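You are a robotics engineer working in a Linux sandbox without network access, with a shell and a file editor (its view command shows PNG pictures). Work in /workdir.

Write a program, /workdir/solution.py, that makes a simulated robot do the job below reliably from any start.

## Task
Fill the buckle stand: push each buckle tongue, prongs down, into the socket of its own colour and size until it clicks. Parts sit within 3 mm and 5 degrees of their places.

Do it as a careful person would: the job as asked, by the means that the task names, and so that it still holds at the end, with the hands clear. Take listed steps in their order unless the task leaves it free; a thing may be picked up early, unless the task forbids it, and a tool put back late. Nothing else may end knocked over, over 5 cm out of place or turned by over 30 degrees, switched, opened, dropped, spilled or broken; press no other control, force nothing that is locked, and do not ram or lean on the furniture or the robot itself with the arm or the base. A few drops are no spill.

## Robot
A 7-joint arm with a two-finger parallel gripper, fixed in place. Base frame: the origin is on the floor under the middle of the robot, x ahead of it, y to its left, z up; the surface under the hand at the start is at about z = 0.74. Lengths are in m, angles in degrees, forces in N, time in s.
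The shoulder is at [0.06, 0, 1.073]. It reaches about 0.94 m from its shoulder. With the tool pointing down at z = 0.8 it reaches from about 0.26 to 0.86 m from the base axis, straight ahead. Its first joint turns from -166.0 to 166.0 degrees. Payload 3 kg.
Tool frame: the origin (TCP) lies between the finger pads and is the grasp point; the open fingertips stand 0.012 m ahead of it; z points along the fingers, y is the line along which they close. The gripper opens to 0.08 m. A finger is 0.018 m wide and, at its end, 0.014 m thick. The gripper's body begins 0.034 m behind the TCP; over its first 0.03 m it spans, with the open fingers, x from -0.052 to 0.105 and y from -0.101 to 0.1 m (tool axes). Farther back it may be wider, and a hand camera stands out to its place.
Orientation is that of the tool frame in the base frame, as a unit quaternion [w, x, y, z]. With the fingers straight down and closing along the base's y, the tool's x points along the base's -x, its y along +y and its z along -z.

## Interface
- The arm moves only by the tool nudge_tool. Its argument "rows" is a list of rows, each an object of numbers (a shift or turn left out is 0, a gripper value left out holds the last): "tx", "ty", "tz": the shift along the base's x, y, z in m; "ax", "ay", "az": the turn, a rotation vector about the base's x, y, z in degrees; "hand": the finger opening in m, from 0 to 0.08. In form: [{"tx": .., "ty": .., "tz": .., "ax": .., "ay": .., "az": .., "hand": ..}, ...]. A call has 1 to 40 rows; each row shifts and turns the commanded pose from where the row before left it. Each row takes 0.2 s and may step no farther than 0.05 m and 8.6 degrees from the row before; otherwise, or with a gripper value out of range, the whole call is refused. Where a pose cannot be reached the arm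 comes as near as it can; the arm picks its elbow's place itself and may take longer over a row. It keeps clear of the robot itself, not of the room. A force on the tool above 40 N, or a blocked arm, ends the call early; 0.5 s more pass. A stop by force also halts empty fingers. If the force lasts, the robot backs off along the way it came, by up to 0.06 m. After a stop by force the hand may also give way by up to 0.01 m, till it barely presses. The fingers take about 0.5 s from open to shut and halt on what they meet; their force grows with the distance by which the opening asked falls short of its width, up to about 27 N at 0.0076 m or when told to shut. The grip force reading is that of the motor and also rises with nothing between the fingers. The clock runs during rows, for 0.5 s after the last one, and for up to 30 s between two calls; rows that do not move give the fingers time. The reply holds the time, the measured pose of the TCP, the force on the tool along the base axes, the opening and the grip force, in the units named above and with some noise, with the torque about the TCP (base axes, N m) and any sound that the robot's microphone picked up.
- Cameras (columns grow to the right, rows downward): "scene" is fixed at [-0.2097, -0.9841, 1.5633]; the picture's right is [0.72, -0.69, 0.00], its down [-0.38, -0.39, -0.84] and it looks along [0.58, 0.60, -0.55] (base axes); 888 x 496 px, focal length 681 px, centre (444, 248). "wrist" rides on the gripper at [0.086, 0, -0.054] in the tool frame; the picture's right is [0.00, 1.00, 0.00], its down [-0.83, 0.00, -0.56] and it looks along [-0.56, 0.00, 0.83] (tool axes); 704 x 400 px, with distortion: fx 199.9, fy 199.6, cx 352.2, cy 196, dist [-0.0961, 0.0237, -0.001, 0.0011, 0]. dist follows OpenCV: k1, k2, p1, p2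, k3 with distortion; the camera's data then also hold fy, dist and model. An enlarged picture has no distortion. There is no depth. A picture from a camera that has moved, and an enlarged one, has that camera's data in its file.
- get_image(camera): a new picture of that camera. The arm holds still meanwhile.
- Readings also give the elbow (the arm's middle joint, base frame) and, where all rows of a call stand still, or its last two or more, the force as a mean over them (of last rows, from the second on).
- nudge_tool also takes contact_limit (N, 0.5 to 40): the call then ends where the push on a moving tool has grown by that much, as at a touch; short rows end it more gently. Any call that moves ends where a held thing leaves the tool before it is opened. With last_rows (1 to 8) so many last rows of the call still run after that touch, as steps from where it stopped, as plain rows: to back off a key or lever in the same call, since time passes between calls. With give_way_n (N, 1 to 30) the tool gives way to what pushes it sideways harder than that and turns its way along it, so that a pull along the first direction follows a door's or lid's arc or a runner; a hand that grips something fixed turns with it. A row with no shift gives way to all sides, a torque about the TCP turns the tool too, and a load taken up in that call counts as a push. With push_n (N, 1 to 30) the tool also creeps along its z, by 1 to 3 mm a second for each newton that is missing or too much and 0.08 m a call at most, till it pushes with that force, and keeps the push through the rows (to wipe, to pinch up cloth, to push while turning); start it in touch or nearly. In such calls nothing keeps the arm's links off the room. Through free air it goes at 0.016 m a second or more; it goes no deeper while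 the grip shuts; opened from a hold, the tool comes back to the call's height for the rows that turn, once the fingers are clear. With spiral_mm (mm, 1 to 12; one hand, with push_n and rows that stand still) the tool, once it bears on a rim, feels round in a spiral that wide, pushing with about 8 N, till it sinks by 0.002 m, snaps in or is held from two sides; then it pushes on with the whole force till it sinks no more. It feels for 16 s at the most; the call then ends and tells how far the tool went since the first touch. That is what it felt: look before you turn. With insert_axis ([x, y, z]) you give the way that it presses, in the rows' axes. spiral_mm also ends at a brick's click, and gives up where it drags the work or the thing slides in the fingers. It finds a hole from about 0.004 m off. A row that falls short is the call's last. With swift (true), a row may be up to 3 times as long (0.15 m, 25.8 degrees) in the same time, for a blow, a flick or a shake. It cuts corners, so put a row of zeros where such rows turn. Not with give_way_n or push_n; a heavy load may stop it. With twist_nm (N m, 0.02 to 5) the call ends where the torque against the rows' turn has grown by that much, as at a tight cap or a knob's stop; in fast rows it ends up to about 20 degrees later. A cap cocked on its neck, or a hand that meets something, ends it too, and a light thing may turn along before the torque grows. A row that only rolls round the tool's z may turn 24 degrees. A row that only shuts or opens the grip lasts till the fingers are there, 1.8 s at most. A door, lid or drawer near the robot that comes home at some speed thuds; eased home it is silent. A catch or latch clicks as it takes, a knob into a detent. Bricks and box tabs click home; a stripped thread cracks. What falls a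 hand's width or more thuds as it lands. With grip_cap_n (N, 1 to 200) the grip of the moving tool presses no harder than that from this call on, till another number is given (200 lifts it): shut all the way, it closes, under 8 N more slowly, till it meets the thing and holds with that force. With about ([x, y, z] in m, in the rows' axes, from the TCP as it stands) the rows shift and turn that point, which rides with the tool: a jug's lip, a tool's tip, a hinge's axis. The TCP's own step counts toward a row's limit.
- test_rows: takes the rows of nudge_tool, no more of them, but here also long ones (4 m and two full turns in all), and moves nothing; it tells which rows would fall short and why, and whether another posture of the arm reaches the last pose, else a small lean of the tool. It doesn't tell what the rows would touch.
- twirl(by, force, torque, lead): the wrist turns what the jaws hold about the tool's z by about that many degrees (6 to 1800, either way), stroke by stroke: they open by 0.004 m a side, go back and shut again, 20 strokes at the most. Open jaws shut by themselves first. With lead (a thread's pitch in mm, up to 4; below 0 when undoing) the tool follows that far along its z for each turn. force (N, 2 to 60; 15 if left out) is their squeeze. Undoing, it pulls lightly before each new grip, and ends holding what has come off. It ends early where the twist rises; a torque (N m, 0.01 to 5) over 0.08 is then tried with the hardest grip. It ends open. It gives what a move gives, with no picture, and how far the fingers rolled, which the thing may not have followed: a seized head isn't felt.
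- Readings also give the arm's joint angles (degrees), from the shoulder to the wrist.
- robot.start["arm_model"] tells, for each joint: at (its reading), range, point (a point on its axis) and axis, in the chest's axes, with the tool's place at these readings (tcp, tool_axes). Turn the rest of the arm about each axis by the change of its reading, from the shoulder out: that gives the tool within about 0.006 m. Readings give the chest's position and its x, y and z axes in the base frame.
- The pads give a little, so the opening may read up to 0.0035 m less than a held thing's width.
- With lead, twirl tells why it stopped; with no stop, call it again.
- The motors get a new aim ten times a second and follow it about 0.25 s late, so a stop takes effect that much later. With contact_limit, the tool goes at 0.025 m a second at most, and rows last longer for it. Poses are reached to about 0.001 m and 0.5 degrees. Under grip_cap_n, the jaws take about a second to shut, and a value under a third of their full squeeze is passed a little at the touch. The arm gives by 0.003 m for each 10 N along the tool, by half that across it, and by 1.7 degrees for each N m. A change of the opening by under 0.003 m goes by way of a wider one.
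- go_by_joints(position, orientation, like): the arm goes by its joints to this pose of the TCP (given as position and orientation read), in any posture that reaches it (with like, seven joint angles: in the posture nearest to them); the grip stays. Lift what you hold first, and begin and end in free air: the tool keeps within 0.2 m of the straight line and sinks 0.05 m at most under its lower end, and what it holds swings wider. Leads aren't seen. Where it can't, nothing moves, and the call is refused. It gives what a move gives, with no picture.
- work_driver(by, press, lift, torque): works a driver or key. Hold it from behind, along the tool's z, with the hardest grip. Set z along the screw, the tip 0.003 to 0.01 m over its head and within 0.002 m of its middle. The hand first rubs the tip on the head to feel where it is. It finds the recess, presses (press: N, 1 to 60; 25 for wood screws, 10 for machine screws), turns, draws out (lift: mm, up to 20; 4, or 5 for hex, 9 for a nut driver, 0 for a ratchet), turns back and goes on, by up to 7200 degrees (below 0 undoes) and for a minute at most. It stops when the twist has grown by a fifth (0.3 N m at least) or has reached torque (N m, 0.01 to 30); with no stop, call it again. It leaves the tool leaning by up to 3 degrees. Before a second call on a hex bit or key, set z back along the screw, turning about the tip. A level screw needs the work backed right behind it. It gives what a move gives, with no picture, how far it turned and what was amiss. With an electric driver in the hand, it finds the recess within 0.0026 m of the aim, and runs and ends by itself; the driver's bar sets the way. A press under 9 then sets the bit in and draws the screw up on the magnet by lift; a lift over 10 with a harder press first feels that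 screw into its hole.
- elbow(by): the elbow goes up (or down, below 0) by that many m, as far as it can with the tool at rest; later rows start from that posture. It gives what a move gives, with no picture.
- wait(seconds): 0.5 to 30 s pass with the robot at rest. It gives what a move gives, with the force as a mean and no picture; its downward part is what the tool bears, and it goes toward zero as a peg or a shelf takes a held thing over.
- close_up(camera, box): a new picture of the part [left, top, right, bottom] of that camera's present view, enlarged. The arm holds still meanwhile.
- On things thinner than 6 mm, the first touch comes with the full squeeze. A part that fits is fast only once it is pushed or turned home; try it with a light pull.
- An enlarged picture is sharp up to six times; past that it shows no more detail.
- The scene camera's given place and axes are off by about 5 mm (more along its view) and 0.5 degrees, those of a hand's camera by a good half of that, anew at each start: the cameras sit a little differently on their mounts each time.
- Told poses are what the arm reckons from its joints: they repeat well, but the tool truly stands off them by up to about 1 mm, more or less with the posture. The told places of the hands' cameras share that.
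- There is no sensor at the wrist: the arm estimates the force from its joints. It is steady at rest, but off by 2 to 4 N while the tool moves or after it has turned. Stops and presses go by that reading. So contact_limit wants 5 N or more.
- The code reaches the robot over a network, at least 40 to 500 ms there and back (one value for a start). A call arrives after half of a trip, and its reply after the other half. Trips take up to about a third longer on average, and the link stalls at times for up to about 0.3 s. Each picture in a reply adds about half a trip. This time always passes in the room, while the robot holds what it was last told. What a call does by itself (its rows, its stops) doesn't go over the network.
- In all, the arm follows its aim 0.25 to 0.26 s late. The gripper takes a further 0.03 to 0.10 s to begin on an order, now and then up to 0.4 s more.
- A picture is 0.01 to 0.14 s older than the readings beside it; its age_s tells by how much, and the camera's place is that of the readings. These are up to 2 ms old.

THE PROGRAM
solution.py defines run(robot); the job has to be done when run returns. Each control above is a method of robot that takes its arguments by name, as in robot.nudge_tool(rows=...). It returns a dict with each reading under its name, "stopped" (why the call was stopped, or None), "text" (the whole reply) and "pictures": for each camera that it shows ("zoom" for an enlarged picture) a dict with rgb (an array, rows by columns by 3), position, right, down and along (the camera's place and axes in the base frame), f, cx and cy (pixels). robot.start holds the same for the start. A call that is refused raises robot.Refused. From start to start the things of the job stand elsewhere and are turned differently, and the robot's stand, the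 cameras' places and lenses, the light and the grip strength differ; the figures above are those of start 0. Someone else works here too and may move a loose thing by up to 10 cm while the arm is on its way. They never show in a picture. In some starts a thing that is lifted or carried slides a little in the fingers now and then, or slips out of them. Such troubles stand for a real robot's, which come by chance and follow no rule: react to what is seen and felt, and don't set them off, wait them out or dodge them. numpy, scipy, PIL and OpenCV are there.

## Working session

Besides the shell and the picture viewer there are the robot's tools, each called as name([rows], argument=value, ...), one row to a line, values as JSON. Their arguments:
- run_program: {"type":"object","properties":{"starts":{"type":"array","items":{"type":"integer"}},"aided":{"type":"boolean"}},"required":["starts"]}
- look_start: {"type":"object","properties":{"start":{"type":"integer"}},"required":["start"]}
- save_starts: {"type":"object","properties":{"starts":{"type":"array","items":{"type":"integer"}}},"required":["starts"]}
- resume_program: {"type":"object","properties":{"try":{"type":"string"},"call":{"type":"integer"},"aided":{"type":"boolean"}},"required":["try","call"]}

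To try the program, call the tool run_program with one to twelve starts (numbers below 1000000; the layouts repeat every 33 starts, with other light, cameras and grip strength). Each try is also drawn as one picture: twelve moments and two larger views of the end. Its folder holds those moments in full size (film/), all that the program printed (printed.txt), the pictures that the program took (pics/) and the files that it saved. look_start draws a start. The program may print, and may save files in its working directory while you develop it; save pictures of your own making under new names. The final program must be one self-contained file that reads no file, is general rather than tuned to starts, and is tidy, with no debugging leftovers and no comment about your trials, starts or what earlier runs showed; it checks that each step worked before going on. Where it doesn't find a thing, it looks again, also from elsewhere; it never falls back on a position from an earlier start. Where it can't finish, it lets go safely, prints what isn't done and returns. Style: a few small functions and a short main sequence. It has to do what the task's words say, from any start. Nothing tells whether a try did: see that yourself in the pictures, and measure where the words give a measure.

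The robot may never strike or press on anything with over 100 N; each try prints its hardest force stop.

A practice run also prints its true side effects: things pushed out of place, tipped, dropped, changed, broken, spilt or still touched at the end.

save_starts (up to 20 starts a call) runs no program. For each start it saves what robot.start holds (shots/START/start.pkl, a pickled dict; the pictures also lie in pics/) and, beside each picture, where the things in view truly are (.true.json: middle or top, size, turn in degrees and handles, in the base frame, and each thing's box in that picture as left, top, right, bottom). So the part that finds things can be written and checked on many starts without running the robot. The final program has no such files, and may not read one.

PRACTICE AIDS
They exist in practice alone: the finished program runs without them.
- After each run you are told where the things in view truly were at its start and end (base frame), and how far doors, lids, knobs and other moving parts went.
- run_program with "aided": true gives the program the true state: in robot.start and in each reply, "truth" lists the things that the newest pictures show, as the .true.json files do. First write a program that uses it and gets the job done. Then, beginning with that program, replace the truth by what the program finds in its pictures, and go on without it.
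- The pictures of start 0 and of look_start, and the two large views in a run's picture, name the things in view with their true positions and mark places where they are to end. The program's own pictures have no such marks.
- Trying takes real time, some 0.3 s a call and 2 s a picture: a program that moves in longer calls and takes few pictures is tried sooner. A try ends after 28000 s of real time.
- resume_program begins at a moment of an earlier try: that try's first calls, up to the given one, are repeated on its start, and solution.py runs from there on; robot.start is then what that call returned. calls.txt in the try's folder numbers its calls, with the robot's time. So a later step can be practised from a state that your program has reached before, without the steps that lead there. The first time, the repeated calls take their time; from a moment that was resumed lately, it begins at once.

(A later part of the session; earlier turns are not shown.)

```bash
cd /workdir && cat src/d_plan.py && cat dev/build.sh dev/st.sh dev/hook.py
```

```text
# ---------------------------------------------------------------- planning

class Room:
    """Where things are, and how far the arm is from them."""

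    def __init__(self, stand, leaflet):
        self.stand, self.leaflet, self.loose, self.filled, self.seen_table = stand, leaflet, {}, [], []

    def fixtures(self):
        columns = [(self.stand, b.column(b in self.filled)) for b in BUCKLES]
        return [(self.leaflet, LEAFLET), (self.stand, BASE)] + columns

    def clearance(self, skip=None, sunk=0):
        """A function that gives the least distance of spheres from the table, the wall and all things but one."""
        solids = self.fixtures() + [(self.leaflet, WALL), (frame(UP * (TABLE - sunk)), TABLE_TOP)]
        solids += [(pose, b.tongue.corners) for b, pose in self.loose.items() if b is not skip]
        around = np.array([d for d in itertools.product((-1, 0, 1), repeat=3) if any(d)] + [(0, -263, 147)])
        normals = np.array([around / norm(around, axis=1)[:, None] @ pose[:3, :3].T for pose, _ in solids])
        extents = np.array([(apply(*solid) @ n.T).max(0) for solid, n in zip(solids, normals)])
        return lambda spheres: ((np.tensordot(spheres[..., :3], normals, (-1, -1)) - extents).max(-1).min(-1)
                                - spheres[..., 3]).min(-1)

    def on_table(self, place):
        x, y, _ = apply(inv(self.leaflet), place)
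        return abs(x) < 0.53 and -0.4 < y < 0.22

    def exposure(self, places):
        """How far places lie beyond the known table top, or too near the stand or leaflet to put a thing down."""
        outlines = [apply(*solid) for solid in self.fixtures()[:2]]
        beyond = [(np.c_[places[:, :2], np.ones(len(places))] @ ConvexHull(outline[:, :2]).equations.T).max(1)
                  for outline in outlines + [np.vstack(outlines + self.seen_table)]]
        return np.max([0.05 - beyond[0], 0.05 - beyond[1], beyond[2] - 0.01], axis=0).clip(0)

    def seat(self, buckle, held):
        """The tongue's pose in its socket, turned so that the hand that holds it is on the robot's side."""
        seat = self.stand @ frame(buckle.mouth)
        outward = (seat @ inv(held))[:2, 2] @ self.leaflet[:2, 1] > 0
        return seat if outward else seat @ frame(turn=UP * 180)


def suits_socket(held):
    """Whether a tongue held like this can go in with the hand leaning, its camera below and its fingers off the rim."""
    lean = np.degrees(np.arctan2(-held[2, 2], -held[0, 2]))
    return abs(held[1, 0]) > 0.99 and 27 < lean < 68 and apply(inv(held), (9 * MM, 0, 12 * MM))[2] > 1.5 * MM


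def grasp(buckle, pose, skew, lean, play=PLAYS[0]):
    """The tool pose that grips a resting tongue, and the opening to come with.

    With no skew the fingers close on the sides of its body.  A positive lean lifts the camera.
    The play tells how many mm away from the tongue each finger comes down.
    """
    across = pose[:3, 0] if abs(pose[2, 0]) < 0.7 else pose[:3, 1]
    centre = apply(pose, UP * (buckle.body / 2 + 2 * MM) if abs(np.cos(np.radians(skew))) > 0.8 else buckle.middle)
    tool = frame(centre, UP * (skew + np.degrees(np.arctan2(across[1], across[0])) + 90)) @ frame(turn=(180, 0, 0))
    points = apply(inv(tool) @ pose, buckle.tongue.points)
    between = points[np.abs(points[:, 0]) < 0.013, 1]
    fingers = between.min() - play[0] * MM, between.max() + play[1] * MM
    tool = tool @ frame((0, np.mean(fingers), 0), (0, lean, 0)) @ frame(UP * -0.008)
    tool = tool @ frame(UP * min(0, apply(inv(tool) @ pose, buckle.tongue.corners)[:, 2].min() + 0.03))  # off the palm
    lowest = apply(tool, box((-9, 9), (0,), (12,)))[:, 2].min()
    return raised(tool, max(0, TABLE + 1.5 * MM - lowest)), np.ptp(fingers)


def descent(tool, opening):
    """The hand's spheres as it comes straight down to a tool pose."""
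    return np.vstack([placed(raised(tool, up), hand_spheres(opening)) for up in (0, LIFT / 2, LIFT)])


def approaches(model, clearance, tool, opening):
    """The postures above a tool pose from which the hand can come straight down to it."""
    if opening > 0.081 or clearance(descent(tool, opening)) < 0:
        return []
    return [joints for joints in model.postures(tool, raised(tool, LIFT))
            if clearance(model.spheres(model.solve(tool, joints[None])[0], hand_spheres(0)[:5])) > 0.006]


def socket_approaches(model, room, buckle, held):
    """The postures before the socket from which the held tongue can be put in."""
    if not suits_socket(held):
        return []
    tool = room.seat(buckle, held) @ inv(held)
    hover = raised(tool, buckle.prong + 0.015)
    ways = (model.postures(tool, hover, frame(tool[:3, 2] * (-back, -back, 0)) @ hover) for back in (0.09, 0.04, 0))
    return next(filter(None, ways), [])


def laying(buckle, held):
    """The tool pose that sets the held tongue down at the origin, as flat as a lean of 50 degrees allows."""
    tools = [FLAT @ frame(turn=UP * flip) @ inv(held) for flip in (0, 180)]
    tool = min(tools, key=lambda tool: tool[2, 2] - 0.3 * tool[2, 0])  # fingers down, camera up
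    lean = np.degrees(np.arctan2(tool[2, 0], -tool[2, 2]))
    tongue = tool @ frame(turn=(0, min(0, 50 - lean), 0)) @ held
    return resting(buckle, frame(-tongue[:3, 3]) @ tongue, np.zeros(3)) @ inv(held)


def plan_lay_down(model, room, buckle, held, opening, leans=(45, 50)):
    """The postures above a place to lay the held tongue, where it can be gripped again with these leans."""
    clearance, roomy = room.clearance(buckle), room.clearance(buckle, sunk=0.1)
    flat = resting(buckle, FLAT, np.zeros(3))
    ways = [(laying(buckle, held), opening)] + [grasp(buckle, flat, 0, lean) for lean in leans]
    if (descent(*ways[0]) @ (0, 0, 1, -1)).min() < TABLE:
        return []
    spots = apply(room.leaflet, box(range(-420, 421, 30), range(-280, -99, 20), (0,)))
    spots = [spot for spot in spots[room.exposure(spots) == 0]
             if all(norm(spot - apply(pose, b.middle)) > 0.085 for b, pose in room.loose.items() if b is not buckle)]
    here, heading = room.loose[buckle][:3, 3], turn_between(np.eye(4), room.leaflet)[2]
    spots.sort(key=lambda spot: 0.3 * norm(spot - here) + abs(norm(spot[:2]) - 0.62))
    for spot, turn in itertools.product(spots[:60], (0, 30, -30, 60, -60, 90, -90)):
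        there = [(frame((*spot[:2], 0), UP * (heading + turn)) @ tool, gap) for tool, gap in ways]
        free = all(roomy(descent(*way)) > 0.018 for way in there)
        if free and all(approaches(model, clearance, *way) for way in there):
            return approaches(model, clearance, *there[0])
    return []


def plan_pick(model, room, buckle):
    """The tool pose, opening and postures to pick the tongue up: for its socket, or else to lay it down better."""
    pose, clearance, roomy = room.loose[buckle], room.clearance(buckle), room.clearance(buckle, sunk=0.1)
    ways = []
    for skew, side, lean, play in itertools.product(SKEWS, (0, 180), LEANS, PLAYS):
        tool, opening = grasp(buckle, pose, skew + side, lean, play)
        cost = (SKEWS.index(skew) + 0.1 * LEANS.index(lean) + 3 * min(2, PLAYS.index(play))
                + 1000 * max(0, 0.013 - roomy(descent(tool, opening))))
        ways.append((cost - 6 * suits_socket(inv(tool) @ pose), tool, opening))
    for _, tool, opening in sorted(ways, key=lambda way: way[0]):
        postures, held = approaches(model, clearance, tool, opening), inv(tool) @ pose
        if postures and (socket_approaches(model, room, buckle, held) if suits_socket(held)
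                         else plan_lay_down(model, room, buckle, held, opening)):
            return tool, opening, postures
    raise Trouble('the hand cannot get at the tongue')


def hemmed_in(model, room, buckle):
    """Whether the tongues before this one, once in their sockets, would keep the hand from it."""
    later = copy.copy(room)
    later.filled = BUCKLES[:BUCKLES.index(buckle)]
    later.loose = {b: pose for b, pose in room.loose.items() if b not in later.filled}
    try:
        return buckle in later.loose and not plan_pick(model, later, buckle)
    except Trouble:
        return True


def route(model, room, start, goals, hand, carried=None):
    """The postures on the best clear way from the start to one of the goals.  It is low and over open table."""
    clearance, ways = room.clearance(skip=carried), []
    for goal, up, back in itertools.product(goals, (0, 0.04, 0.08, 0.14, 0.22), (0, 0.05, 0.1, 0.16)):
        ends = model.forward(np.array([start, goal]))[0]
        count = 2 + int(max(np.abs(goal - start).max() / 40, norm((ends[1] - ends[0])[:3, 3]) / 0.15))
        stops = frame(UP * up - room.leaflet[:3, 1] * back) @ np.linspace(*ends, count)
        cost = up + 0.3 * back + np.abs(goal - start).sum() / 1500 + 0.3 * model.strain(goal).sum()
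        ways.append((cost + (10 * room.exposure(stops[:, :3, 3]).mean() if carried else 0), goal, stops, up + back))
    for _, goal, stops, detour in sorted(ways, key=lambda way: way[0]):
        stops[:, :3, :3] = np.eye(3)
        between = model.solve(stops, np.linspace(start, goal, len(stops)), stiffness=0)[0]
        path = np.vstack([start, between if detour else between[1:-1], goal])
        samples = np.vstack([start] + [np.linspace(a, b, 7)[1:] for a, b in zip(path, path[1:])])
        gaps, gone = clearance(model.spheres(samples, hand)), np.arange(len(samples)) * MM - 2 * MM
        if (gaps >= np.minimum(0.02, np.minimum(gaps[0] + gone, gaps[-1] + gone[::-1]))).all():
            return path[1:]
    raise Trouble('there is no clear way')


cd /workdir; cat src/[a-z]_*.py > solution.py; [ "$1" = final ] || cat dev/hook.py >> solution.py; python -m py_compile solution.py && rm -rf __pycache__; wc -l solution.py
cd /workdir; export OMP_NUM_THREADS=1 OPENBLAS_NUM_THREADS=1; (python dev/synth.py "range($1,$2,2)" > /tmp/s0.txt 2>&1 & python dev/synth.py "range($1+1,$2,2)" > /tmp/s1.txt 2>&1; wait); cat /tmp/s0.txt /tmp/s1.txt > /tmp/s.txt; wc -l /tmp/s.txt; grep -c LAY /tmp/s.txt; grep -E "FAIL|LATER|FIRST|Error|line" /tmp/s.txt | sort -n -s | head -60


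# ======== development hook
import pickle, sys, time, traceback
np.set_printoptions(precision=4, suppress=True, linewidth=220)
_LOG=open('log.txt','w') if __name__!='offline' else sys.stdout
_print=print
def print(*a):
    _print(*a,file=_LOG,flush=True)
    if sys._getframe(1).f_code.co_name in('reporting','run','_run'): _print(*a)
SHOTS, TRUTH, NCALL, ROOM, ARM = [], {}, [0], [None], [None]
_call, _look, _fit, _run, _tg, _mh = Arm.call, Arm.look, fit, run, tongue_guess, measure_held
def _who(n=2): 
    f=sys._getframe(n); names=[]
    while f and f.f_code.co_name not in('run','_run','fill','attempt'):
        if f.f_code.co_name[0] not in '<_': names.append(f.f_code.co_name[:6])
        f=f.f_back
    return '/'.join(names[::-1])
def _true_tongue(b,t):
    a=np.radians(t['yaw']+90);u=np.array([np.cos(a),np.sin(a),0]); T=frame(np.array(t['centre'])-u*(b.prong-b.body)/2); T[:3,:3]=np.c_[np.cross(UP,-u),UP,-u]; return T
class _Spy:
    def __init__(s,real): s.real,s.Refused,s.start,s.last=real,real.Refused,real.start,None
    def __getattr__(s,n):
        def f(**k):
            NCALL[0]+=1; s.last=None; r=s.last=getattr(s.real,n)(**k)
            if n=='close_up' and 'heard' in r['text']: print(NCALL[0],'close_up',r['text'][r['text'].index('heard'):][:40])
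            for t in r.get('truth') or []:
                key=t['name'].split()[0]; old=TRUTH.get(key); TRUTH[key]=t; a=ARM[0]
                if old and not (a.load and a.load.colour==key) and (norm(np.subtract(old['centre'],t['centre']))>.006 or abs((old['yaw']-t['yaw']+180)%360-180)>6) and not any(b.colour==key for b in (ROOM[0].filled if ROOM[0] else [])): print(f"   {NCALL[0]} MOVED {key} {old['centre']} {old['yaw']} -> {t['centre']} {t['yaw']} tilt {t.get('tilt')}")
            return r
        return f
def _rel(arm):
    if not arm.load or 'insert' not in _who() or 'travel' in _who(): return ''
    R=ROOM[0]; T=arm.pose@arm.held; b=min(BUCKLES,key=lambda b:norm(apply(R.stand,b.mouth)-T[:3,3])); tip=apply(inv(R.stand)@T,UP*-b.prong)-b.mouth; sg=np.sign(R.stand[:3,1]@R.leaflet[:3,1])
    return f"TIP {(tip*1e3*[1,sg,1]).round(1)} sh {(tip[2]+b.prong)*1e3:.1f} Fy {arm.force@R.stand[:3,1]*sg:.1f}"
def _c(self, control, aim, **a):
    try: return _call(self, control, aim, **a)
    finally:
        r=self.robot.last
        if r is None: print(NCALL[0],'REFUSED',np.round(a.get('like',0)).astype(int))
        else:
            what=(f"{len(a['rows'])}x"+str({k:round(v,4) for k,v in a['rows'][0].items() if abs(v)>(5e-5 if k[0]=='t' else .05) or k=='hand'})+str({k:v for k,v in a.items() if k!='rows'} or '')).replace("'",'').replace(': ','') if 'rows' in a else str(np.round(a.get('like',0)).astype(int))
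            extra=[l for l in r['text'].split('\n') if l.split(':')[0] not in('clock','position','orientation','contact_force','torque','finger_gap','grip_force','joint angles','elbow','chest position','chest axes','mean force') and 'joints allow' not in l]
            print(' '.join(f"{NCALL[0]:3d} t{r['clock']:.0f} {_who()} {what} p{self.pose[:3,3]} e{((self.pose-aim)[:3,3]*1e3).round(1)} F{self.force} g{self.gap} q{self.joints.round().astype(int)}".split()),(r['stopped'] or '')[:110],_rel(self),[e for e in extra if e!=r['stopped']] or '')
def _l(self, camera, points=None):
    v=_look(self, camera, points); v.shot=dict(tag=f'{NCALL[0]} {camera} {_who()}',pic={**v.picture,'rgb':cv2.imencode('.png',v.picture['rgb'])[1]},offset=self.offsets[camera],fits=[],T=self.pose,held=self.held if self.load else None,gap=self.gap,truth=dict(TRUTH),points=points); SHOTS.append(v.shot); return v
def _name(shape): return next((b.colour for b in BUCKLES if b.tongue is shape),'stand')
def _f(view, shape, pose, free, reach=12):
    P,s=_fit(view, shape, pose, free, reach)
    if 'tongue_guess' not in (sys._getframe(1).f_code.co_qualname):
        view.shot['fits'].append((_name(shape),P,s,pose)); D=inv(pose)@P
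        if len(view.shot['fits'])<4 and 'spot_s' not in _who() and (reach<view.pixels(P[:3,3],.0045) or _name(shape)!='stand'): print(f"   {view.shot['tag']} fit {_name(shape)} {s:.2f} moved {(D[:3,3]*1e3).round(1)} {turn_between(np.eye(4),D).round(1)}")
    return P,s
def _t(view,b,place):
    P,s=_tg(view,b,place); view.shot['fits'].append((b.colour,P,s,place)); t=TRUTH.get(b.colour)
    print(f"   {view.shot['tag']} guess {b.colour} {s:.2f} at {apply(P,b.middle)} up {P[2,:3].round(2)} yaw {np.degrees(np.arctan2(-P[1,2],-P[0,2]))-90:.1f}", f"true {t['centre']} {t['yaw']} {t['tilt']}" if t else '')
    return P,s
def _m(arm):
    _mh(arm); H=arm.held; f=SHOTS[-1]['fits']
    print(f"   held {(H[:3,3]*1e3).round(1)} lean {np.degrees(np.arctan2(-H[2,2],-H[0,2])):.1f} x {H[:3,0].round(3)} tries {len(f)} best {max(x[2] for x in f):.2f}")
Arm.call, Arm.look, fit, tongue_guess, measure_held = _c, _l, _f, _t, _m
_survey=survey
def survey(arm):
    ARM[0]=arm; room=ROOM[0]=_survey(arm); o=arm.offsets
    print('SURVEY wrist',(o['wrist'][:3,3]*1e3).round(1),turn_between(np.eye(4),o['wrist']).round(2),'stand',room.stand[:3,3],turn_between(np.eye(4),room.stand).round(1),'leaflet',room.leaflet[:3,3],'true',TRUTH.get('buckle'),[b.colour for b in room.loose]); pickle.dump((room.stand,room.leaflet,o),open('room.pkl','wb')); return room
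_ss=spot_stand
def spot_stand(room,view):
    old=room.stand; r=_ss(room,view); view.shot['fits']=[]
    if room.stand is not old: print(f"   {view.shot['tag']} STAND UPDATE {((room.stand-old)[:3,3]*1e3).round(1)} {turn_between(old,room.stand).round(1)}")
    elif not r: print(f"   {view.shot['tag']} stand unseen")
    return r
def run(robot):
    try: _run(_Spy(robot))
    except Exception: print(traceback.format_exc())
    finally: pickle.dump(SHOTS,open('shots.pkl','wb'))
```

```bash
cd /workdir && cat src/a_core.py src/b_find.py
```

```text
"""Fill the buckle stand.

The tongues lie flat and have to go in prongs down.  Each is gripped across its body with the
hand leaning 45 degrees, so that a quarter turn sets it upright with the hand leaning clear of the
stand.  Tongue and socket are then measured in the same hand-camera pictures, by fitting their
outlines, and the tongue is pushed home.  Poses are 4 x 4 matrices; lengths are in metres.
"""
import contextlib
import copy
import itertools

import cv2
import numpy as np
from scipy.ndimage import gaussian_filter1d, map_coordinates
from scipy.optimize import least_squares
from scipy.spatial import ConvexHull
from scipy.spatial.transform import Rotation

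MM = 0.001
TABLE = 0.74
LIFT = 0.05  # the hand comes straight down from this height, and goes back up to it
ROUNDS, TRIES = 2, 4
# The ways to grip a resting tongue, the best first; see grasp().
LEANS = (45, 50, 38, 32, 0, 15, 25, -15, -25)
SKEWS = (0, 90, 15, -15, 75, -75, 30, -30, 60, -60, 45, -45)
PLAYS = ((9, 9), (5, 5), (5, 21), (21, 5))
UP = np.array([0.0, 0.0, 1.0])
inv, norm = np.linalg.inv, np.linalg.norm


class Trouble(Exception):
    """A step did not work."""


@contextlib.contextmanager
def reporting(subject):
    """Print a trouble and go on."""
    try:
        yield
    except Trouble as trouble:
        print(f'{subject}: {trouble}')


# ---------------------------------------------------------------- geometry

def frame(place=(0, 0, 0), turn=(0, 0, 0)):
    """The pose at a place, turned by a rotation vector in degrees."""
    pose = np.eye(4)
    pose[:3, :3] = cv2.Rodrigues(np.radians(np.array(turn, float)))[0]
    pose[:3, 3] = place
    return pose


def pose_from(place, axes):
    pose = frame(place)
    pose[:3, :3] = Rotation.from_matrix(np.transpose(axes)).as_matrix()
    return pose


def apply(pose, points):
    return np.asarray(points) @ pose[:3, :3].T + pose[:3, 3]


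def placed(pose, spheres):
    return np.c_[apply(pose, spheres[:, :3]), spheres[:, 3]]


def raised(pose, height):
    return frame(UP * height) @ pose


def turn_between(a, b):
    """The rotation vector, in base axes and degrees, that takes pose a to pose b."""
    return Rotation.from_matrix(b[:3, :3] @ a[:3, :3].T).as_rotvec(degrees=True)


def near(a, b, distance, angle):
    return norm((a - b)[:3, 3]) < distance and norm(turn_between(a, b)) < angle


def level(pose, height=TABLE):
    """The pose without its tilt, at this height."""
    return frame((*pose[:2, 3], height), UP * np.degrees(np.arctan2(pose[1, 0], pose[0, 0])))


def box(x, y, z):
    """The corners of a box with limits in mm."""
    return np.array(list(itertools.product(x, y, z))) * MM


def slab(outline, half):
    """The corners of a plate with an (x, z) outline and a half thickness in mm."""
    return np.array([(x, y, z) for x, z in outline for y in (-half, half)]) * MM


class Shape:
    """Convex solids (colour, corners), with points along the edges of the traced ones.

    A face seen at a glancing angle, with a sine under the gloss, mirrors its surroundings and counts as not seen.
    """

    def __init__(self, traced, plain=(), spacing=MM, gloss=0):
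        self.solids, self.gloss = list(traced) + list(plain), gloss
        self.corners = np.vstack([corners for _, corners in self.solids])
        hulls = [ConvexHull(corners) for _, corners in self.solids]
        self.faces = [np.unique(hull.equations.round(7), axis=0) for hull in hulls]
        rows = []
        for index, hull in enumerate(hulls[:len(traced)]):
            for face, slot in np.ndindex(hull.neighbors.shape):
                other = hull.neighbors[face, slot]
                one, two = hull.equations[[face, other], :3]
                if other > face and one @ two < 0.9999:
                    a, b = hull.points[np.delete(hull.simplices[face], slot)]
                    count = int(norm(b - a) / spacing)
                    rows += [[index, *(a + (b - a) * (k + 0.5) / count), *(b - a), *one, *two]
                             for k in range(count)]
        rows = np.array(rows)
        self.owner = rows[:, 0].astype(int)
        self.points, self.along, self.one, self.two = np.split(rows[:, 1:], 4, axis=1)
        self.colours = np.array([colour for colour, _ in self.solids])[self.owner]

    def outline(self, eye):
        """The edge points where a colour ends as seen from the eye, and their outward directions."""
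        rays = self.points - eye
        one, two = (-(rays * n).sum(1) / norm(rays, axis=1) for n in (self.one, self.two))
        ids = np.flatnonzero((np.maximum(one, two) > 1.3 * self.gloss) & (np.minimum(one, two) < self.gloss))
        front = np.where((one > two)[ids, None], self.one[ids], self.two[ids])
        back = (self.one + self.two)[ids] - front
        back -= front * (back * front).sum(1)[:, None]
        out = np.cross(rays[ids], self.along[ids])
        out *= (np.sign((out * back).sum(1)) / norm(out, axis=1))[:, None]
        rays, seen = rays[ids] + out * 0.6 * MM, np.ones(len(ids), bool)
        for index, faces in enumerate(self.faces):
            slope = rays @ faces[:, :3].T + 1e-12
            hit = -(faces[:, :3] @ eye + faces[:, 3]) / slope
            enter = np.where(slope < 0, hit, -np.inf).max(1)
            crossed = (enter < np.where(slope > 0, hit, np.inf).min(1)) & (self.owner[ids] != index)
            seen &= ~(crossed & ((enter < 1.002) | (self.colours[ids] == self.solids[index][0])))
        return ids[seen], out[seen]


# ---------------------------------------------------------------- the parts

class Buckle:
    """One buckle size.  Tongue axes: x across, y through, z from the shoulder away from the prongs."""

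    def __init__(self, colour, width, slot):
        k, h = (width - 40) / 18, width / 2
        self.colour, self.width = colour, width * MM
        half, body, prong, barb = 6.25 + 0.93 * k, 24.2 + 2.4 * k, 30 + 8.4 * k, 12.95 + 3.5 * k
        rim, wall = 72.7 + 9.4 * k, 6.7 + 1.15 * k
        self.thick, self.body, self.prong = (13.5 + 2 * k) * MM, body * MM, prong * MM
        self.mouth, self.middle = np.array([slot, 0, rim]) * MM, UP * (body - prong) / 2 * MM
        guide = [(2.56 + 0.8 * k, 1), (2.56 + 0.8 * k, -23.15 - 6.6 * k), (1.17 + 0.4 * k, -25.85 - 7.2 * k)]
        stem = [(h - 2.72, 1), (h - 5.6, 1), (h - 5.26, -barb - 1), (h - 2.72, -barb - 1)]
        head = [(h - 5.26, -barb), (h - 0.46, -14.25 - 3.9 * k), (h - 0.58, -19.55 - 5.35 * k),
                (h - 3.38, -26 - 7.3 * k), (h - 5.95, -prong), (h - 8.95 - 1.3 * k, -prong),
                (h - 8.2 - 1.1 * k, -17.85 - 4.7 * k)]
        side = [box((h - 3.9, h), (-half, half), (0, body)), slab(stem, 3.95 + 0.8 * k), slab(head, 3.95 + 0.8 * k)]
        solids = [box((-h, h), (-half, half), (0, 6.1)), box((-h, h), (-half, half), (body - 4.2, body)),
                  box((2 - h, h - 2), (-5.7, 5.7), (11.35 + 1.2 * k, 15.6 + k)),
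                  slab(guide + [(-x, z) for x, z in guide], 4.2 + k)] + side + [s * (-1, 1, 1) for s in side]
        solids = [(colour, s * (1 - 0.55 / width)) for s in solids]  # rounded edges make the outline a little smaller
        self.tongue = Shape(solids, spacing=0.8 * MM, gloss=0.25)
        across, through, waist = (slot - h + 0.3, slot + h - 0.3), (-wall, wall), h - 4 - 0.6 * k
        self.socket = [(colour, box(across, through, z)) for z in ((60.4 + 5.9 * k, rim), (38.2, 43))]
        self.waist = (colour, box((slot - waist, slot + waist), through, (24, rim - 10)))

    def column(self, filled):
        """The corners of a box around the socket, and around its tongue once that is in."""
        half, top = self.width / 2 / MM, (self.mouth[2] + self.body * filled) / MM
        return box((-half, half), (-8, 8), (0, top)) + self.mouth * (1, 0, 0)


BUCKLES = [Buckle('orange', 28, -132.5), Buckle('green', 33, -80), Buckle('red', 40, -21.5),
           Buckle('blue', 46, 43.5), Buckle('black', 58, 117.5)]
FLAT = frame(turn=(90, 0, 0))
# How a tongue may rest: flat, on its side or an end, or leaning on something.  With each go the play of the fit,
# the number of headings to try and the credit that a match gets.
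RESTS = [(FLAT, (4, 1.5, 4, 0.3, 6, 0.3), 6, 1), (frame(turn=(0, 90, 0)), (1.5, 4, 4, 6, 0.3, 0.3), 3, 0.75)]
RESTS += [(frame(turn=(turn, 0, 0)), (4, 4, 1.5, 0.3, 0.3, 6), 2, 0.75) for turn in (0, 180)]
RESTS += [(frame(turn=np.array(axis) * turn) @ FLAT, (3, 1.5, 3, 8, 6, 8), 2, 0.7)
          for axis in ((1, 0, 0), (0, 1, 0)) for turn in (30, -30)]
BASE = box((-164.2, 164.2), (-39.4, 39.4), (3, 24))
SHADED_BASE = box((-169, 169), (-44, 44), (0, 25))
LEAFLET = np.array([(x, y, z) for y, z in ((0, 2), (147, 265), (193, 0)) for x in (-210, 210)]) * MM
WALL = box((-2000, 2000), (195, 500), (-700, 1500))
TABLE_TOP = box((-2000, 2000), (-2000, 2000), (-100, 0))
ICONS = [('orange', -50.5, 212), ('green', 50.5, 212), ('red', 151.5, 212), ('blue', -151.5, 79),
         ('orange', -15, 265), ('green', 86, 265), ('red', 187, 265), ('blue', -116, 133)]


def stand_shape(filled=(), base=True):
    seated = [(b.colour, box((-b.width / 2 / MM, b.width / 2 / MM), (-7, 7), (0, b.body / MM)) + b.mouth)
              for b in filled]
    return Shape([s for b in BUCKLES for s in b.socket] + [('black', BASE)] * base,
                 [b.waist for b in BUCKLES] + seated + [('black', BASE)] * (not base), spacing=1.5 * MM)


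# ---------------------------------------------------------------- pictures

TINTS = {'orange': (1, 0, -1), 'green': (-0.6, 1, -0.4), 'red': (1, -0.8, -0.2), 'blue': (-0.8, -0.2, 1)}
HUES = {'orange': (22, 10, 0.5), 'green': (126, 25, 0.3), 'red': (1, 11, 0.45), 'blue': (222, 15, 0.4)}


class View:
    """A picture without distortion, white-balanced, with its camera's pose."""

    def __init__(self, picture, correction=np.eye(4)):
        self.picture = picture
        self.pose = pose_from(picture['position'], [picture[axis] for axis in ('right', 'down', 'along')]) @ correction
        self.focal, self.centre = picture['f'], np.array([picture['cx'], picture['cy']])
        rgb = cv2.GaussianBlur(picture['rgb'].astype('f4'), (0, 0), 0.8)
        some = rgb[::4, ::4].reshape(-1, 3)
        paleness = 2 * some.min(1) - some.max(1)
        self.rgb = rgb * (0.6 / np.median(some[paleness >= np.percentile(paleness, 60)], axis=0).clip(1))
        self.light = self.rgb.mean(2)
        self.size = np.array(self.light.shape[::-1])
        self.maps = {}

    def strength(self, colour):
        """A map that is high on things of this colour, whatever their shading."""
        if colour not in self.maps:
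            self.maps[colour] = (0.5 * (self.rgb @ np.float32(TINTS[colour])) / (self.light + 0.12)
                                 if colour in TINTS else -0.35 * np.log(self.light + 0.06))
        return self.maps[colour]

    def mask(self, colour):
        """1 on the pixels of this colour, else 0."""
        hue, saturation, value = cv2.split(cv2.cvtColor(np.float32(self.rgb), cv2.COLOR_RGB2HSV))
        if colour not in HUES:
            return np.uint8((value < 0.24) & (saturation * value < 0.045))
        middle, spread, least = HUES[colour]
        return np.uint8((np.abs((hue - middle + 180) % 360 - 180) < spread) & (saturation > least)
                        & (saturation * value > 0.045))

    def patches(self, colour, height, hidden=()):
        """The place at this height, and the area, of each patch of a colour outside the hidden solids."""
        mask = cv2.morphologyEx(self.mask(colour), cv2.MORPH_CLOSE, np.ones((3, 3)))
        for corners in hidden:
            cv2.fillConvexPoly(mask, cv2.convexHull(np.int32(self.project(np.eye(4), corners))), 0)
        stats, centres = (part[1:] for part in cv2.connectedComponentsWithStats(mask)[2:])
        rays = np.c_[(centres + 0.5 - self.centre) / self.focal, np.ones(len(centres))] @ self.pose[:3, :3].T
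        depths = (height - self.pose[2, 3]) / np.minimum(rays[:, 2], -1e-3)
        return zip(self.pose[:3, 3] + rays * depths[:, None], stats[:, 4] * (depths / self.focal) ** 2)

    def sample(self, image, pose, points):
        return map_coordinates(image, self.project(pose, points).T[::-1] - 0.5, order=1, mode='nearest')

    def pixels(self, place, length):
        """How many pixels a length at this place takes up."""
        return max(3, length * self.focal / norm(place - self.pose[:3, 3]))

    def project(self, pose, points):
        seen = apply(inv(self.pose) @ pose, points)
        return seen[:, :2] / seen[:, 2:].clip(0.01) * self.focal + self.centre

    def shows(self, pose, points):
        """The share of the points that lie within the picture."""
        pixels = self.project(pose, points)
        return ((pixels > 0) & (pixels < self.size)).all(1).mean()

    def edges(self, shape, pose, reach):
        """For the outline's points: ids, pixels, normals, and the offset and weight of the edge found."""
        ids, out = shape.outline((inv(pose) @ self.pose)[:3, 3])
        pixels = self.project(pose, shape.points[ids])
        inside = ((pixels > 3) & (pixels < self.size - 3)).all(1)
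        ids, out, pixels = ids[inside], out[inside], pixels[inside]
        normals = (self.project(pose, shape.points[ids] + shape.along[ids] * 0.001) - pixels)[:, ::-1] * (1, -1)
        outward = self.project(pose, shape.points[ids] + out * 0.1 * MM) - pixels
        normals *= (np.sign((normals * outward).sum(1)) / norm(normals, axis=1).clip(1e-9))[:, None]
        steps = np.arange(-reach - 2, reach + 2.1, 0.5)
        probes = pixels[:, None] + steps[:, None] * normals[:, None] - 0.5
        profile = np.zeros(probes.shape[:2])
        for colour in set(shape.colours[ids]):
            own = shape.colours[ids] == colour
            profile[own] = map_coordinates(self.strength(colour), [probes[own, :, 1], probes[own, :, 0]],
                                           order=1, mode='nearest')
        fall = -2 * gaussian_filter1d(profile, 1.5, axis=1, order=1)
        before, here, after = fall[:, :-2], fall[:, 1:-1], fall[:, 2:]
        merit = ((here >= before) & (here > after)) * here.clip(0, 0.08) * np.exp(-0.5 * (steps[1:-1] / reach) ** 2)
        best = np.arange(len(ids)), merit.argmax(1)
        bend = np.minimum(before - 2 * here + after, -1e-9)[best]
        offsets = steps[1:-1][best[1]] + 0.25 * ((before - after)[best] / bend).clip(-1, 1)
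        weights = ((here[best] - 0.01) / 0.04).clip(0, 1) * (merit[best] > 0)
        return ids, pixels, normals, offsets, weights


def fit(view, shape, pose, free, reach=12):
    """Move the pose until the shape's outline lies on the picture's edges.

    free gives, per own axis of the shape, how far it may plausibly shift (mm) and turn (degrees);
    reach is the first search range in pixels.  Returns the pose and the share of the outline matched.
    """
    units, moved = np.array(free) * [MM, MM, MM, 1, 1, 1], np.zeros(6)
    nudges = [frame(step[:3], step[3:]) for step in np.diag(units) * 1e-3]
    for span in np.repeat(np.geomspace(reach, 2.5, 4), 3):
        ids, pixels, normals, offsets, weights = view.edges(shape, pose, span)
        if weights.sum() < 15:
            return pose, 0.0
        slopes = np.array([((view.project(pose @ nudge, shape.points[ids]) - pixels) * normals).sum(1) * 1e3
                           for nudge in nudges] + [np.full(len(ids), 0.5)]).T
        trust = weights / (1 + (offsets / (0.3 * span)) ** 2) / span ** 2
        step = np.linalg.solve(slopes.T @ (slopes * trust[:, None]) + np.eye(7),
                               slopes.T @ (trust * offsets) - np.r_[moved, 0])[:6]
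        moved += step
        pose = pose @ frame((step * units)[:3], (step * units)[3:])
    return pose, float(np.mean((weights > 0.2) & (np.abs(offsets) < 1.5)))


def best(fits):
    return max(fits, key=lambda fitted: fitted[1])


def stand_guess(view):
    """A rough pose of the stand from its row of coloured sockets, or None."""
    coloured, best, best_score = BUCKLES[:4], None, 0.5
    masks = {b.colour: cv2.dilate(view.mask(b.colour), np.ones((3, 3))) for b in BUCKLES}
    marks = [(b.colour, box((-8, 0, 8), (0,), (-20, -12, -4)) + b.mouth) for b in BUCKLES]
    marks.append(('black', box(range(-150, 151, 30), (-30, 30), (20,))))
    spots = [(b, place) for b in coloured for place, area in view.patches(b.colour, TABLE + b.mouth[2] - 0.018)
             if 1e-4 < area < 5e-3]
    for (one, here), (two, there) in itertools.combinations(spots, 2):
        span, way = two.mouth[0] - one.mouth[0], (there - here)[:2]
        if span > 0 and abs(norm(way) - span) < 0.02:
            pose = frame((*(here + there)[:2] / 2, TABLE), UP * np.degrees(np.arctan2(way[1], way[0])))
            pose = pose @ frame((-(one.mouth[0] + two.mouth[0]) / 2, 0, 0))
            score = np.mean([view.sample(masks[colour], pose, points).mean() for colour, points in marks])
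            if score > best_score:
                best, best_score = pose, score
    return best


def leaflet_guess(view, front):
    """The pose of the leaflet's lower edge behind the stand, from its printed tongues, or None."""
    poses = np.array([front @ frame((x * MM, y * MM, 0), UP * turn) for x in range(-160, 161, 4)
                      for y in range(40, 161, 4) for turn in range(-25, 26)])
    matches = []
    for colour, across, up in ICONS:
        places = poses[:, :3] @ (across * MM, up * 0.488 * MM, (2 + up * 0.873) * MM, 1)
        matches.append(view.sample(cv2.GaussianBlur(view.strength(colour), (0, 0), 1.5), np.eye(4), places))
    scores = np.mean(np.sqrt(np.clip(matches, 0, 0.3)), axis=0)
    return poses[scores.argmax()] if scores.max() > 0.25 else None


def resting(buckle, rotation, place):
    """The tongue's pose with this rotation, on the table, its middle over the place."""
    pose = frame((*place[:2], 0)) @ rotation @ frame(-buckle.middle)
    return raised(pose, TABLE - apply(pose, buckle.tongue.corners)[:, 2].min())


def sharp(image):
    """The image without its soft shading."""
    return image - 0.9 * cv2.GaussianBlur(image, (0, 0), 3)


def silhouette_matches(view, buckle, place, rest):
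    """Poses near the place of a tongue that rests this way up, the likeliest first."""
    cell, eye, matches = 1.25 * MM, view.pose[:3, 3], []
    grid = place + np.c_[np.mgrid[-60:60, -60:60].T.reshape(-1, 2), np.zeros(14400)] * cell
    plan = sharp(np.float32(view.sample(view.strength(buckle.colour), np.eye(4), grid).reshape(120, 120)))
    for turn in range(0, 360, 10):
        pose, shadow = resting(buckle, frame(turn=UP * turn) @ rest, place), np.zeros((80, 80), 'f4')
        for _, corners in buckle.tongue.solids:
            rays = apply(pose, corners) - eye
            cells = (eye + rays * (place[2] - eye[2]) / rays[:, 2:] - place)[:, :2] / cell + 40
            cv2.fillConvexPoly(shadow, cv2.convexHull(np.int32(cells.round())), 1)
        _, likeness, _, (x, y) = cv2.minMaxLoc(cv2.matchTemplate(plan, sharp(shadow), cv2.TM_CCOEFF_NORMED))
        matches.append((likeness, frame(((x - 20) * cell, (y - 20) * cell, 0)) @ pose))
    return [pose for _, pose in sorted(matches, key=lambda match: -match[0])]


def tongue_guess(view, buckle, place):
    """The pose of a tongue that rests near the place, and the share of its outline that is matched."""
    fits, reach = [], view.pixels(place, 3 * MM)
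    for rest, free, count, credit in RESTS:
        guesses = silhouette_matches(view, buckle, place, rest)[:count]
        pose, _ = best(fit(view, buckle.tongue, guess, free, reach) for guess in guesses)
        pose, score = best(fit(view, buckle.tongue, pose @ frame(UP * z), free, reach) for z in (0, 0.004, -0.004))
        fits.append((pose, score * credit * view.shows(pose, buckle.tongue.corners) ** 0.3))
        if best(fits)[1] > 0.65:
            break
    return best(fits)


def stand_fit(view, guesses, filled=()):
    """The stand's pose, fitted from the best of some rough ones, and the share of its outline that is matched."""
    shape, fits = stand_shape(filled), [(None, 0)]
    for pose in [guess for guess in guesses if guess is not None]:
        for reach in (0.015, 0.006, 0.003):
            pose, score = fit(view, shape, pose, (10, 10, 4, 0.3, 0.3, 2), view.pixels(pose[:3, 3], reach))
        fits.append((pose, score))
    return best(fits)


def camera_offset(sightings):
    """How the camera sits off its given pose, and the stand's pose, from (camera, stand) pose pairs."""

    def poses(x):
        return frame(x[:3] * 3 * MM, x[3:6] * 0.3), level(sightings[0][1]) @ frame((x[6] * MM, x[7] * MM, 0), UP * x[8])

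    def errors(x):
        offset, stand = poses(x)
        misses = [inv(stand) @ camera @ offset @ inv(camera) @ seen for camera, seen in sightings]
        shifts = [miss[:3, 3] / (0.5 * MM) for miss in misses]
        turns = [turn_between(np.eye(4), miss) / (0.6, 0.2, 0.2) for miss in misses]
        return np.concatenate([x[:6]] + shifts + turns)

    return poses(least_squares(errors, np.zeros(9), loss='soft_l1').x)
```

```bash
cd /workdir && grep -h -o "out of reach.\{0,160\}" runs/*/log.txt | cut -c1-170 | sed 's/[0-9.]\+/N/g' | sort | uniq -c | sort -rn | head; grep -l "out of reach" runs/*/log.txt; grep -h "out of reach" runs/032_start118/log.txt | head -3 | cut -c1-600; head -20 runs/029_start118/log.txt | cut -c1-330
```

```text
    812 out of reach, approached as far as the arm can: row N (row N: the arm would meet the robot's body; short by N m and N degrees)", 'stops so far: N, the hardest at N
     57 out of reach, approached as far as the arm can: row N (row N: the arm would meet the robot's body; short by N m and N degrees)"]
     23 out of reach, approached as far as the arm can: row N (row N: the arm would meet the robot's body; short by N m and N degrees)", 'stops so far: N, the hardest at
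     20 out of reach, approached as far as the arm can: row N (row N: the arm would meet the robot's body; short by N m and N degrees)", 'stops so far: N, the hardest at 
     18 out of reach, approached as far as the arm can: row N (row N: the arm would meet the robot's body; short by N m and N degrees)", 'stops so far: N, the hardest at N 
      4 out of reach, approached as far as the arm can: row N (row N: the arm would meet the robot's body; short by N m and N degrees)", 'the forearm leant on something, up
      1 out of reach, approached as far as the arm can: row N (row N: the arm would meet the robot's body; short by N m and N degrees)", 'the forearm leant on something, 
      1 out of reach, approached as far as the arm can: row N (row N: joint N, N at its end (N is at the shoulder); short by N m and N degrees)', 'stops so far: N, the hard
      1 out of reach, approached as far as the arm can: row N (row N: joint N, N at its end (N is at the shoulder); short by N m and N degrees)', 'stops so far: N, the har
      1 out of reach, approached as far as the arm can: row N (row N: joint N, N at its end (N is at the shoulder); short by N m and N degrees)', 'stops so far: N, the h
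runs/019_start11/log.txt
runs/029_start118/log.txt
runs/032_start118/log.txt
3 t7 survey/survey/find_f/move 17x{tz0.0294} p[-0.178 0.3697 1.2267] e[ 0.5 -0.3 -313.9] F[-0.7 0.3 -1.1] g0.0801 q[ 55 -39 49 117 28 91 97]   ["out of reach, approached as far as the arm can: row 7 (row 7: the arm would meet the robot's body; short by 0.02 m and 0.0 degrees)"]
18 t20 survey/survey/lookou/travel/swing/swing/swing/move 3x{tx0.0082, ty-0.0098, tz0.0245, ax2.2674, ay0.9027, az0.0594} p[-0.0584 0.3982 1.2051] e[ -7.1 9.3 -23.7] F[-4.1 -0.3 1.1] g0.0801 q[-13 -91 41 115 67 140 35]   ["out of reach, approached as far as the arm can: row 3 (row 3: the arm would meet the robot's body; short by 0.026 m and 2.0 degrees)", 'stops so far: 1, the hardest at 40 N']
20 t22 survey/survey/lookou/travel/swing/swing/swing/move 2x{tx0.0247, ty0.0012, tz0.0061, ax0.5983, ay1.3679, az0.1836} p[-0.0503 0.3988 1.2073] e[-48.4 7.5 -33.8] F[-0.6 -0.6 -0.5] g0.0801 q[-15 -92 40 115 68 141 33]   ["out of reach, approached as far as the arm can: row 1 (row 1: the arm would meet the robot's body; short by 0.017 m and 1.0 degrees)", 'stops so far: 1, the hardest at 40 N']
   2 scene survey/survey/find_f fit stand 0.93 moved [ 0.1 -0.1  0.1] [-0. -0. -0.]
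3 REFUSED [ 54 -19  50 140  26  60  80]
4 REFUSED [ 54 -29  56 139  31  63  87]
5 REFUSED [ 54 -33  60 139  34  64  91]
6 t7 survey/survey/lookou/travel/swing/swing/swing/move 1x{tx0.0235, ty0.0143, tz0.0001, ax-1.2039, ay1.916, az1.8378} p[-0.1553 0.3842 1.0406] e[-0.3 -0.1 -0.1] F[-1.6 1.6 0.2] g0.0801 q[ 40 -52 68 137 50 77 79]   
7 REFUSED [ 54 -29  56 139  31  63  87]
8 t8 survey/survey/lookou/travel/swing/swing/swing/move 1x{tx0.0252, ty0.0132, tz-0.0042, ax-1.2897, ay1.8326, az1.7433} p[-0.1303 0.3973 1.0372] e[-0.5 -0.1 0.7] F[-0.6 -0.4 0.6] g0.0801 q[ 29 -64 69 135 60 88 66]   
9 REFUSED [ 54 -19  50 140  26  60  80]
10 REFUSED [ 41 -41  59 138  43  74  73]
11 t10 survey/survey/lookou/travel/swing/swing/swing/move 2x{tx0.0144, ty0.0021, tz0.0138, ax0.2875, ay1.2337, az0.4161} p[-0.1016 0.4015 1.0641] e[-0.5 -0.2 0. ] F[-2. 0.5 -1. ] g0.0801 q[ 16 -82 63 134 69 108 54]   
12 REFUSED [ 54 -19  50 140  26  60  80]
13 t12 survey/survey/lookou/travel/swing/swing/swing/move 2x{tx0.0122, ty0.0084, tz-0.0243, ax-1.6529, ay0.4779, az1.3011} p[-0.0766 0.4178 1.0155] e[ 0. -0.6 -0. ] F[-2.2 -0.3 0.5] g0.0801 q[ 5 -97 65 133 80 121 45]   
14 REFUSED [ 56  -5  34 135  16  57  66]
15 REFUSED [ 31 -51  50 134  48  89  55]
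16 REFUSED [ 18 -74  58 133  64 105  50]
17 t14 survey/survey/lookou/travel/swing/swing/swing/move 4x{ty-0.0046, tz0.0233, ax1.5921, ay0.6132, az0.1272} p[-0.0763 0.4177 1.0185] e[ 0.5 17.8 -90.1] F[-1.2 -0.1 2.3] g0.0801 q[ 4 -97 65 133 79 121 45]   ["out of reach, approached as far as the arm can: row 1 (row 1: the arm would meet the robot's body; short by 0.021 m an
18 REFUSED [ 31 -51  50 134  48  89  55]
19 t15 survey/survey/lookou/travel/swing/swing/swing/move 2x{tx0.0228, ty0.0017, tz0.0169, ax0.6976, ay1.1766} p[-0.0688 0.4182 1.024 ] e[ -37.7 15. -118.3] F[-1.3 -0.1 0.7] g0.0801 q[ 3 -98 64 133 80 123 43]   ["out of reach, approached as far as the arm can: row 1 (row 1: the arm would meet the robot's body; short by 0.019 m a
20 REFUSED [ 56  -5  34 135  16  57  66]
21 REFUSED [ 30 -51  49 134  48  90  54]
```

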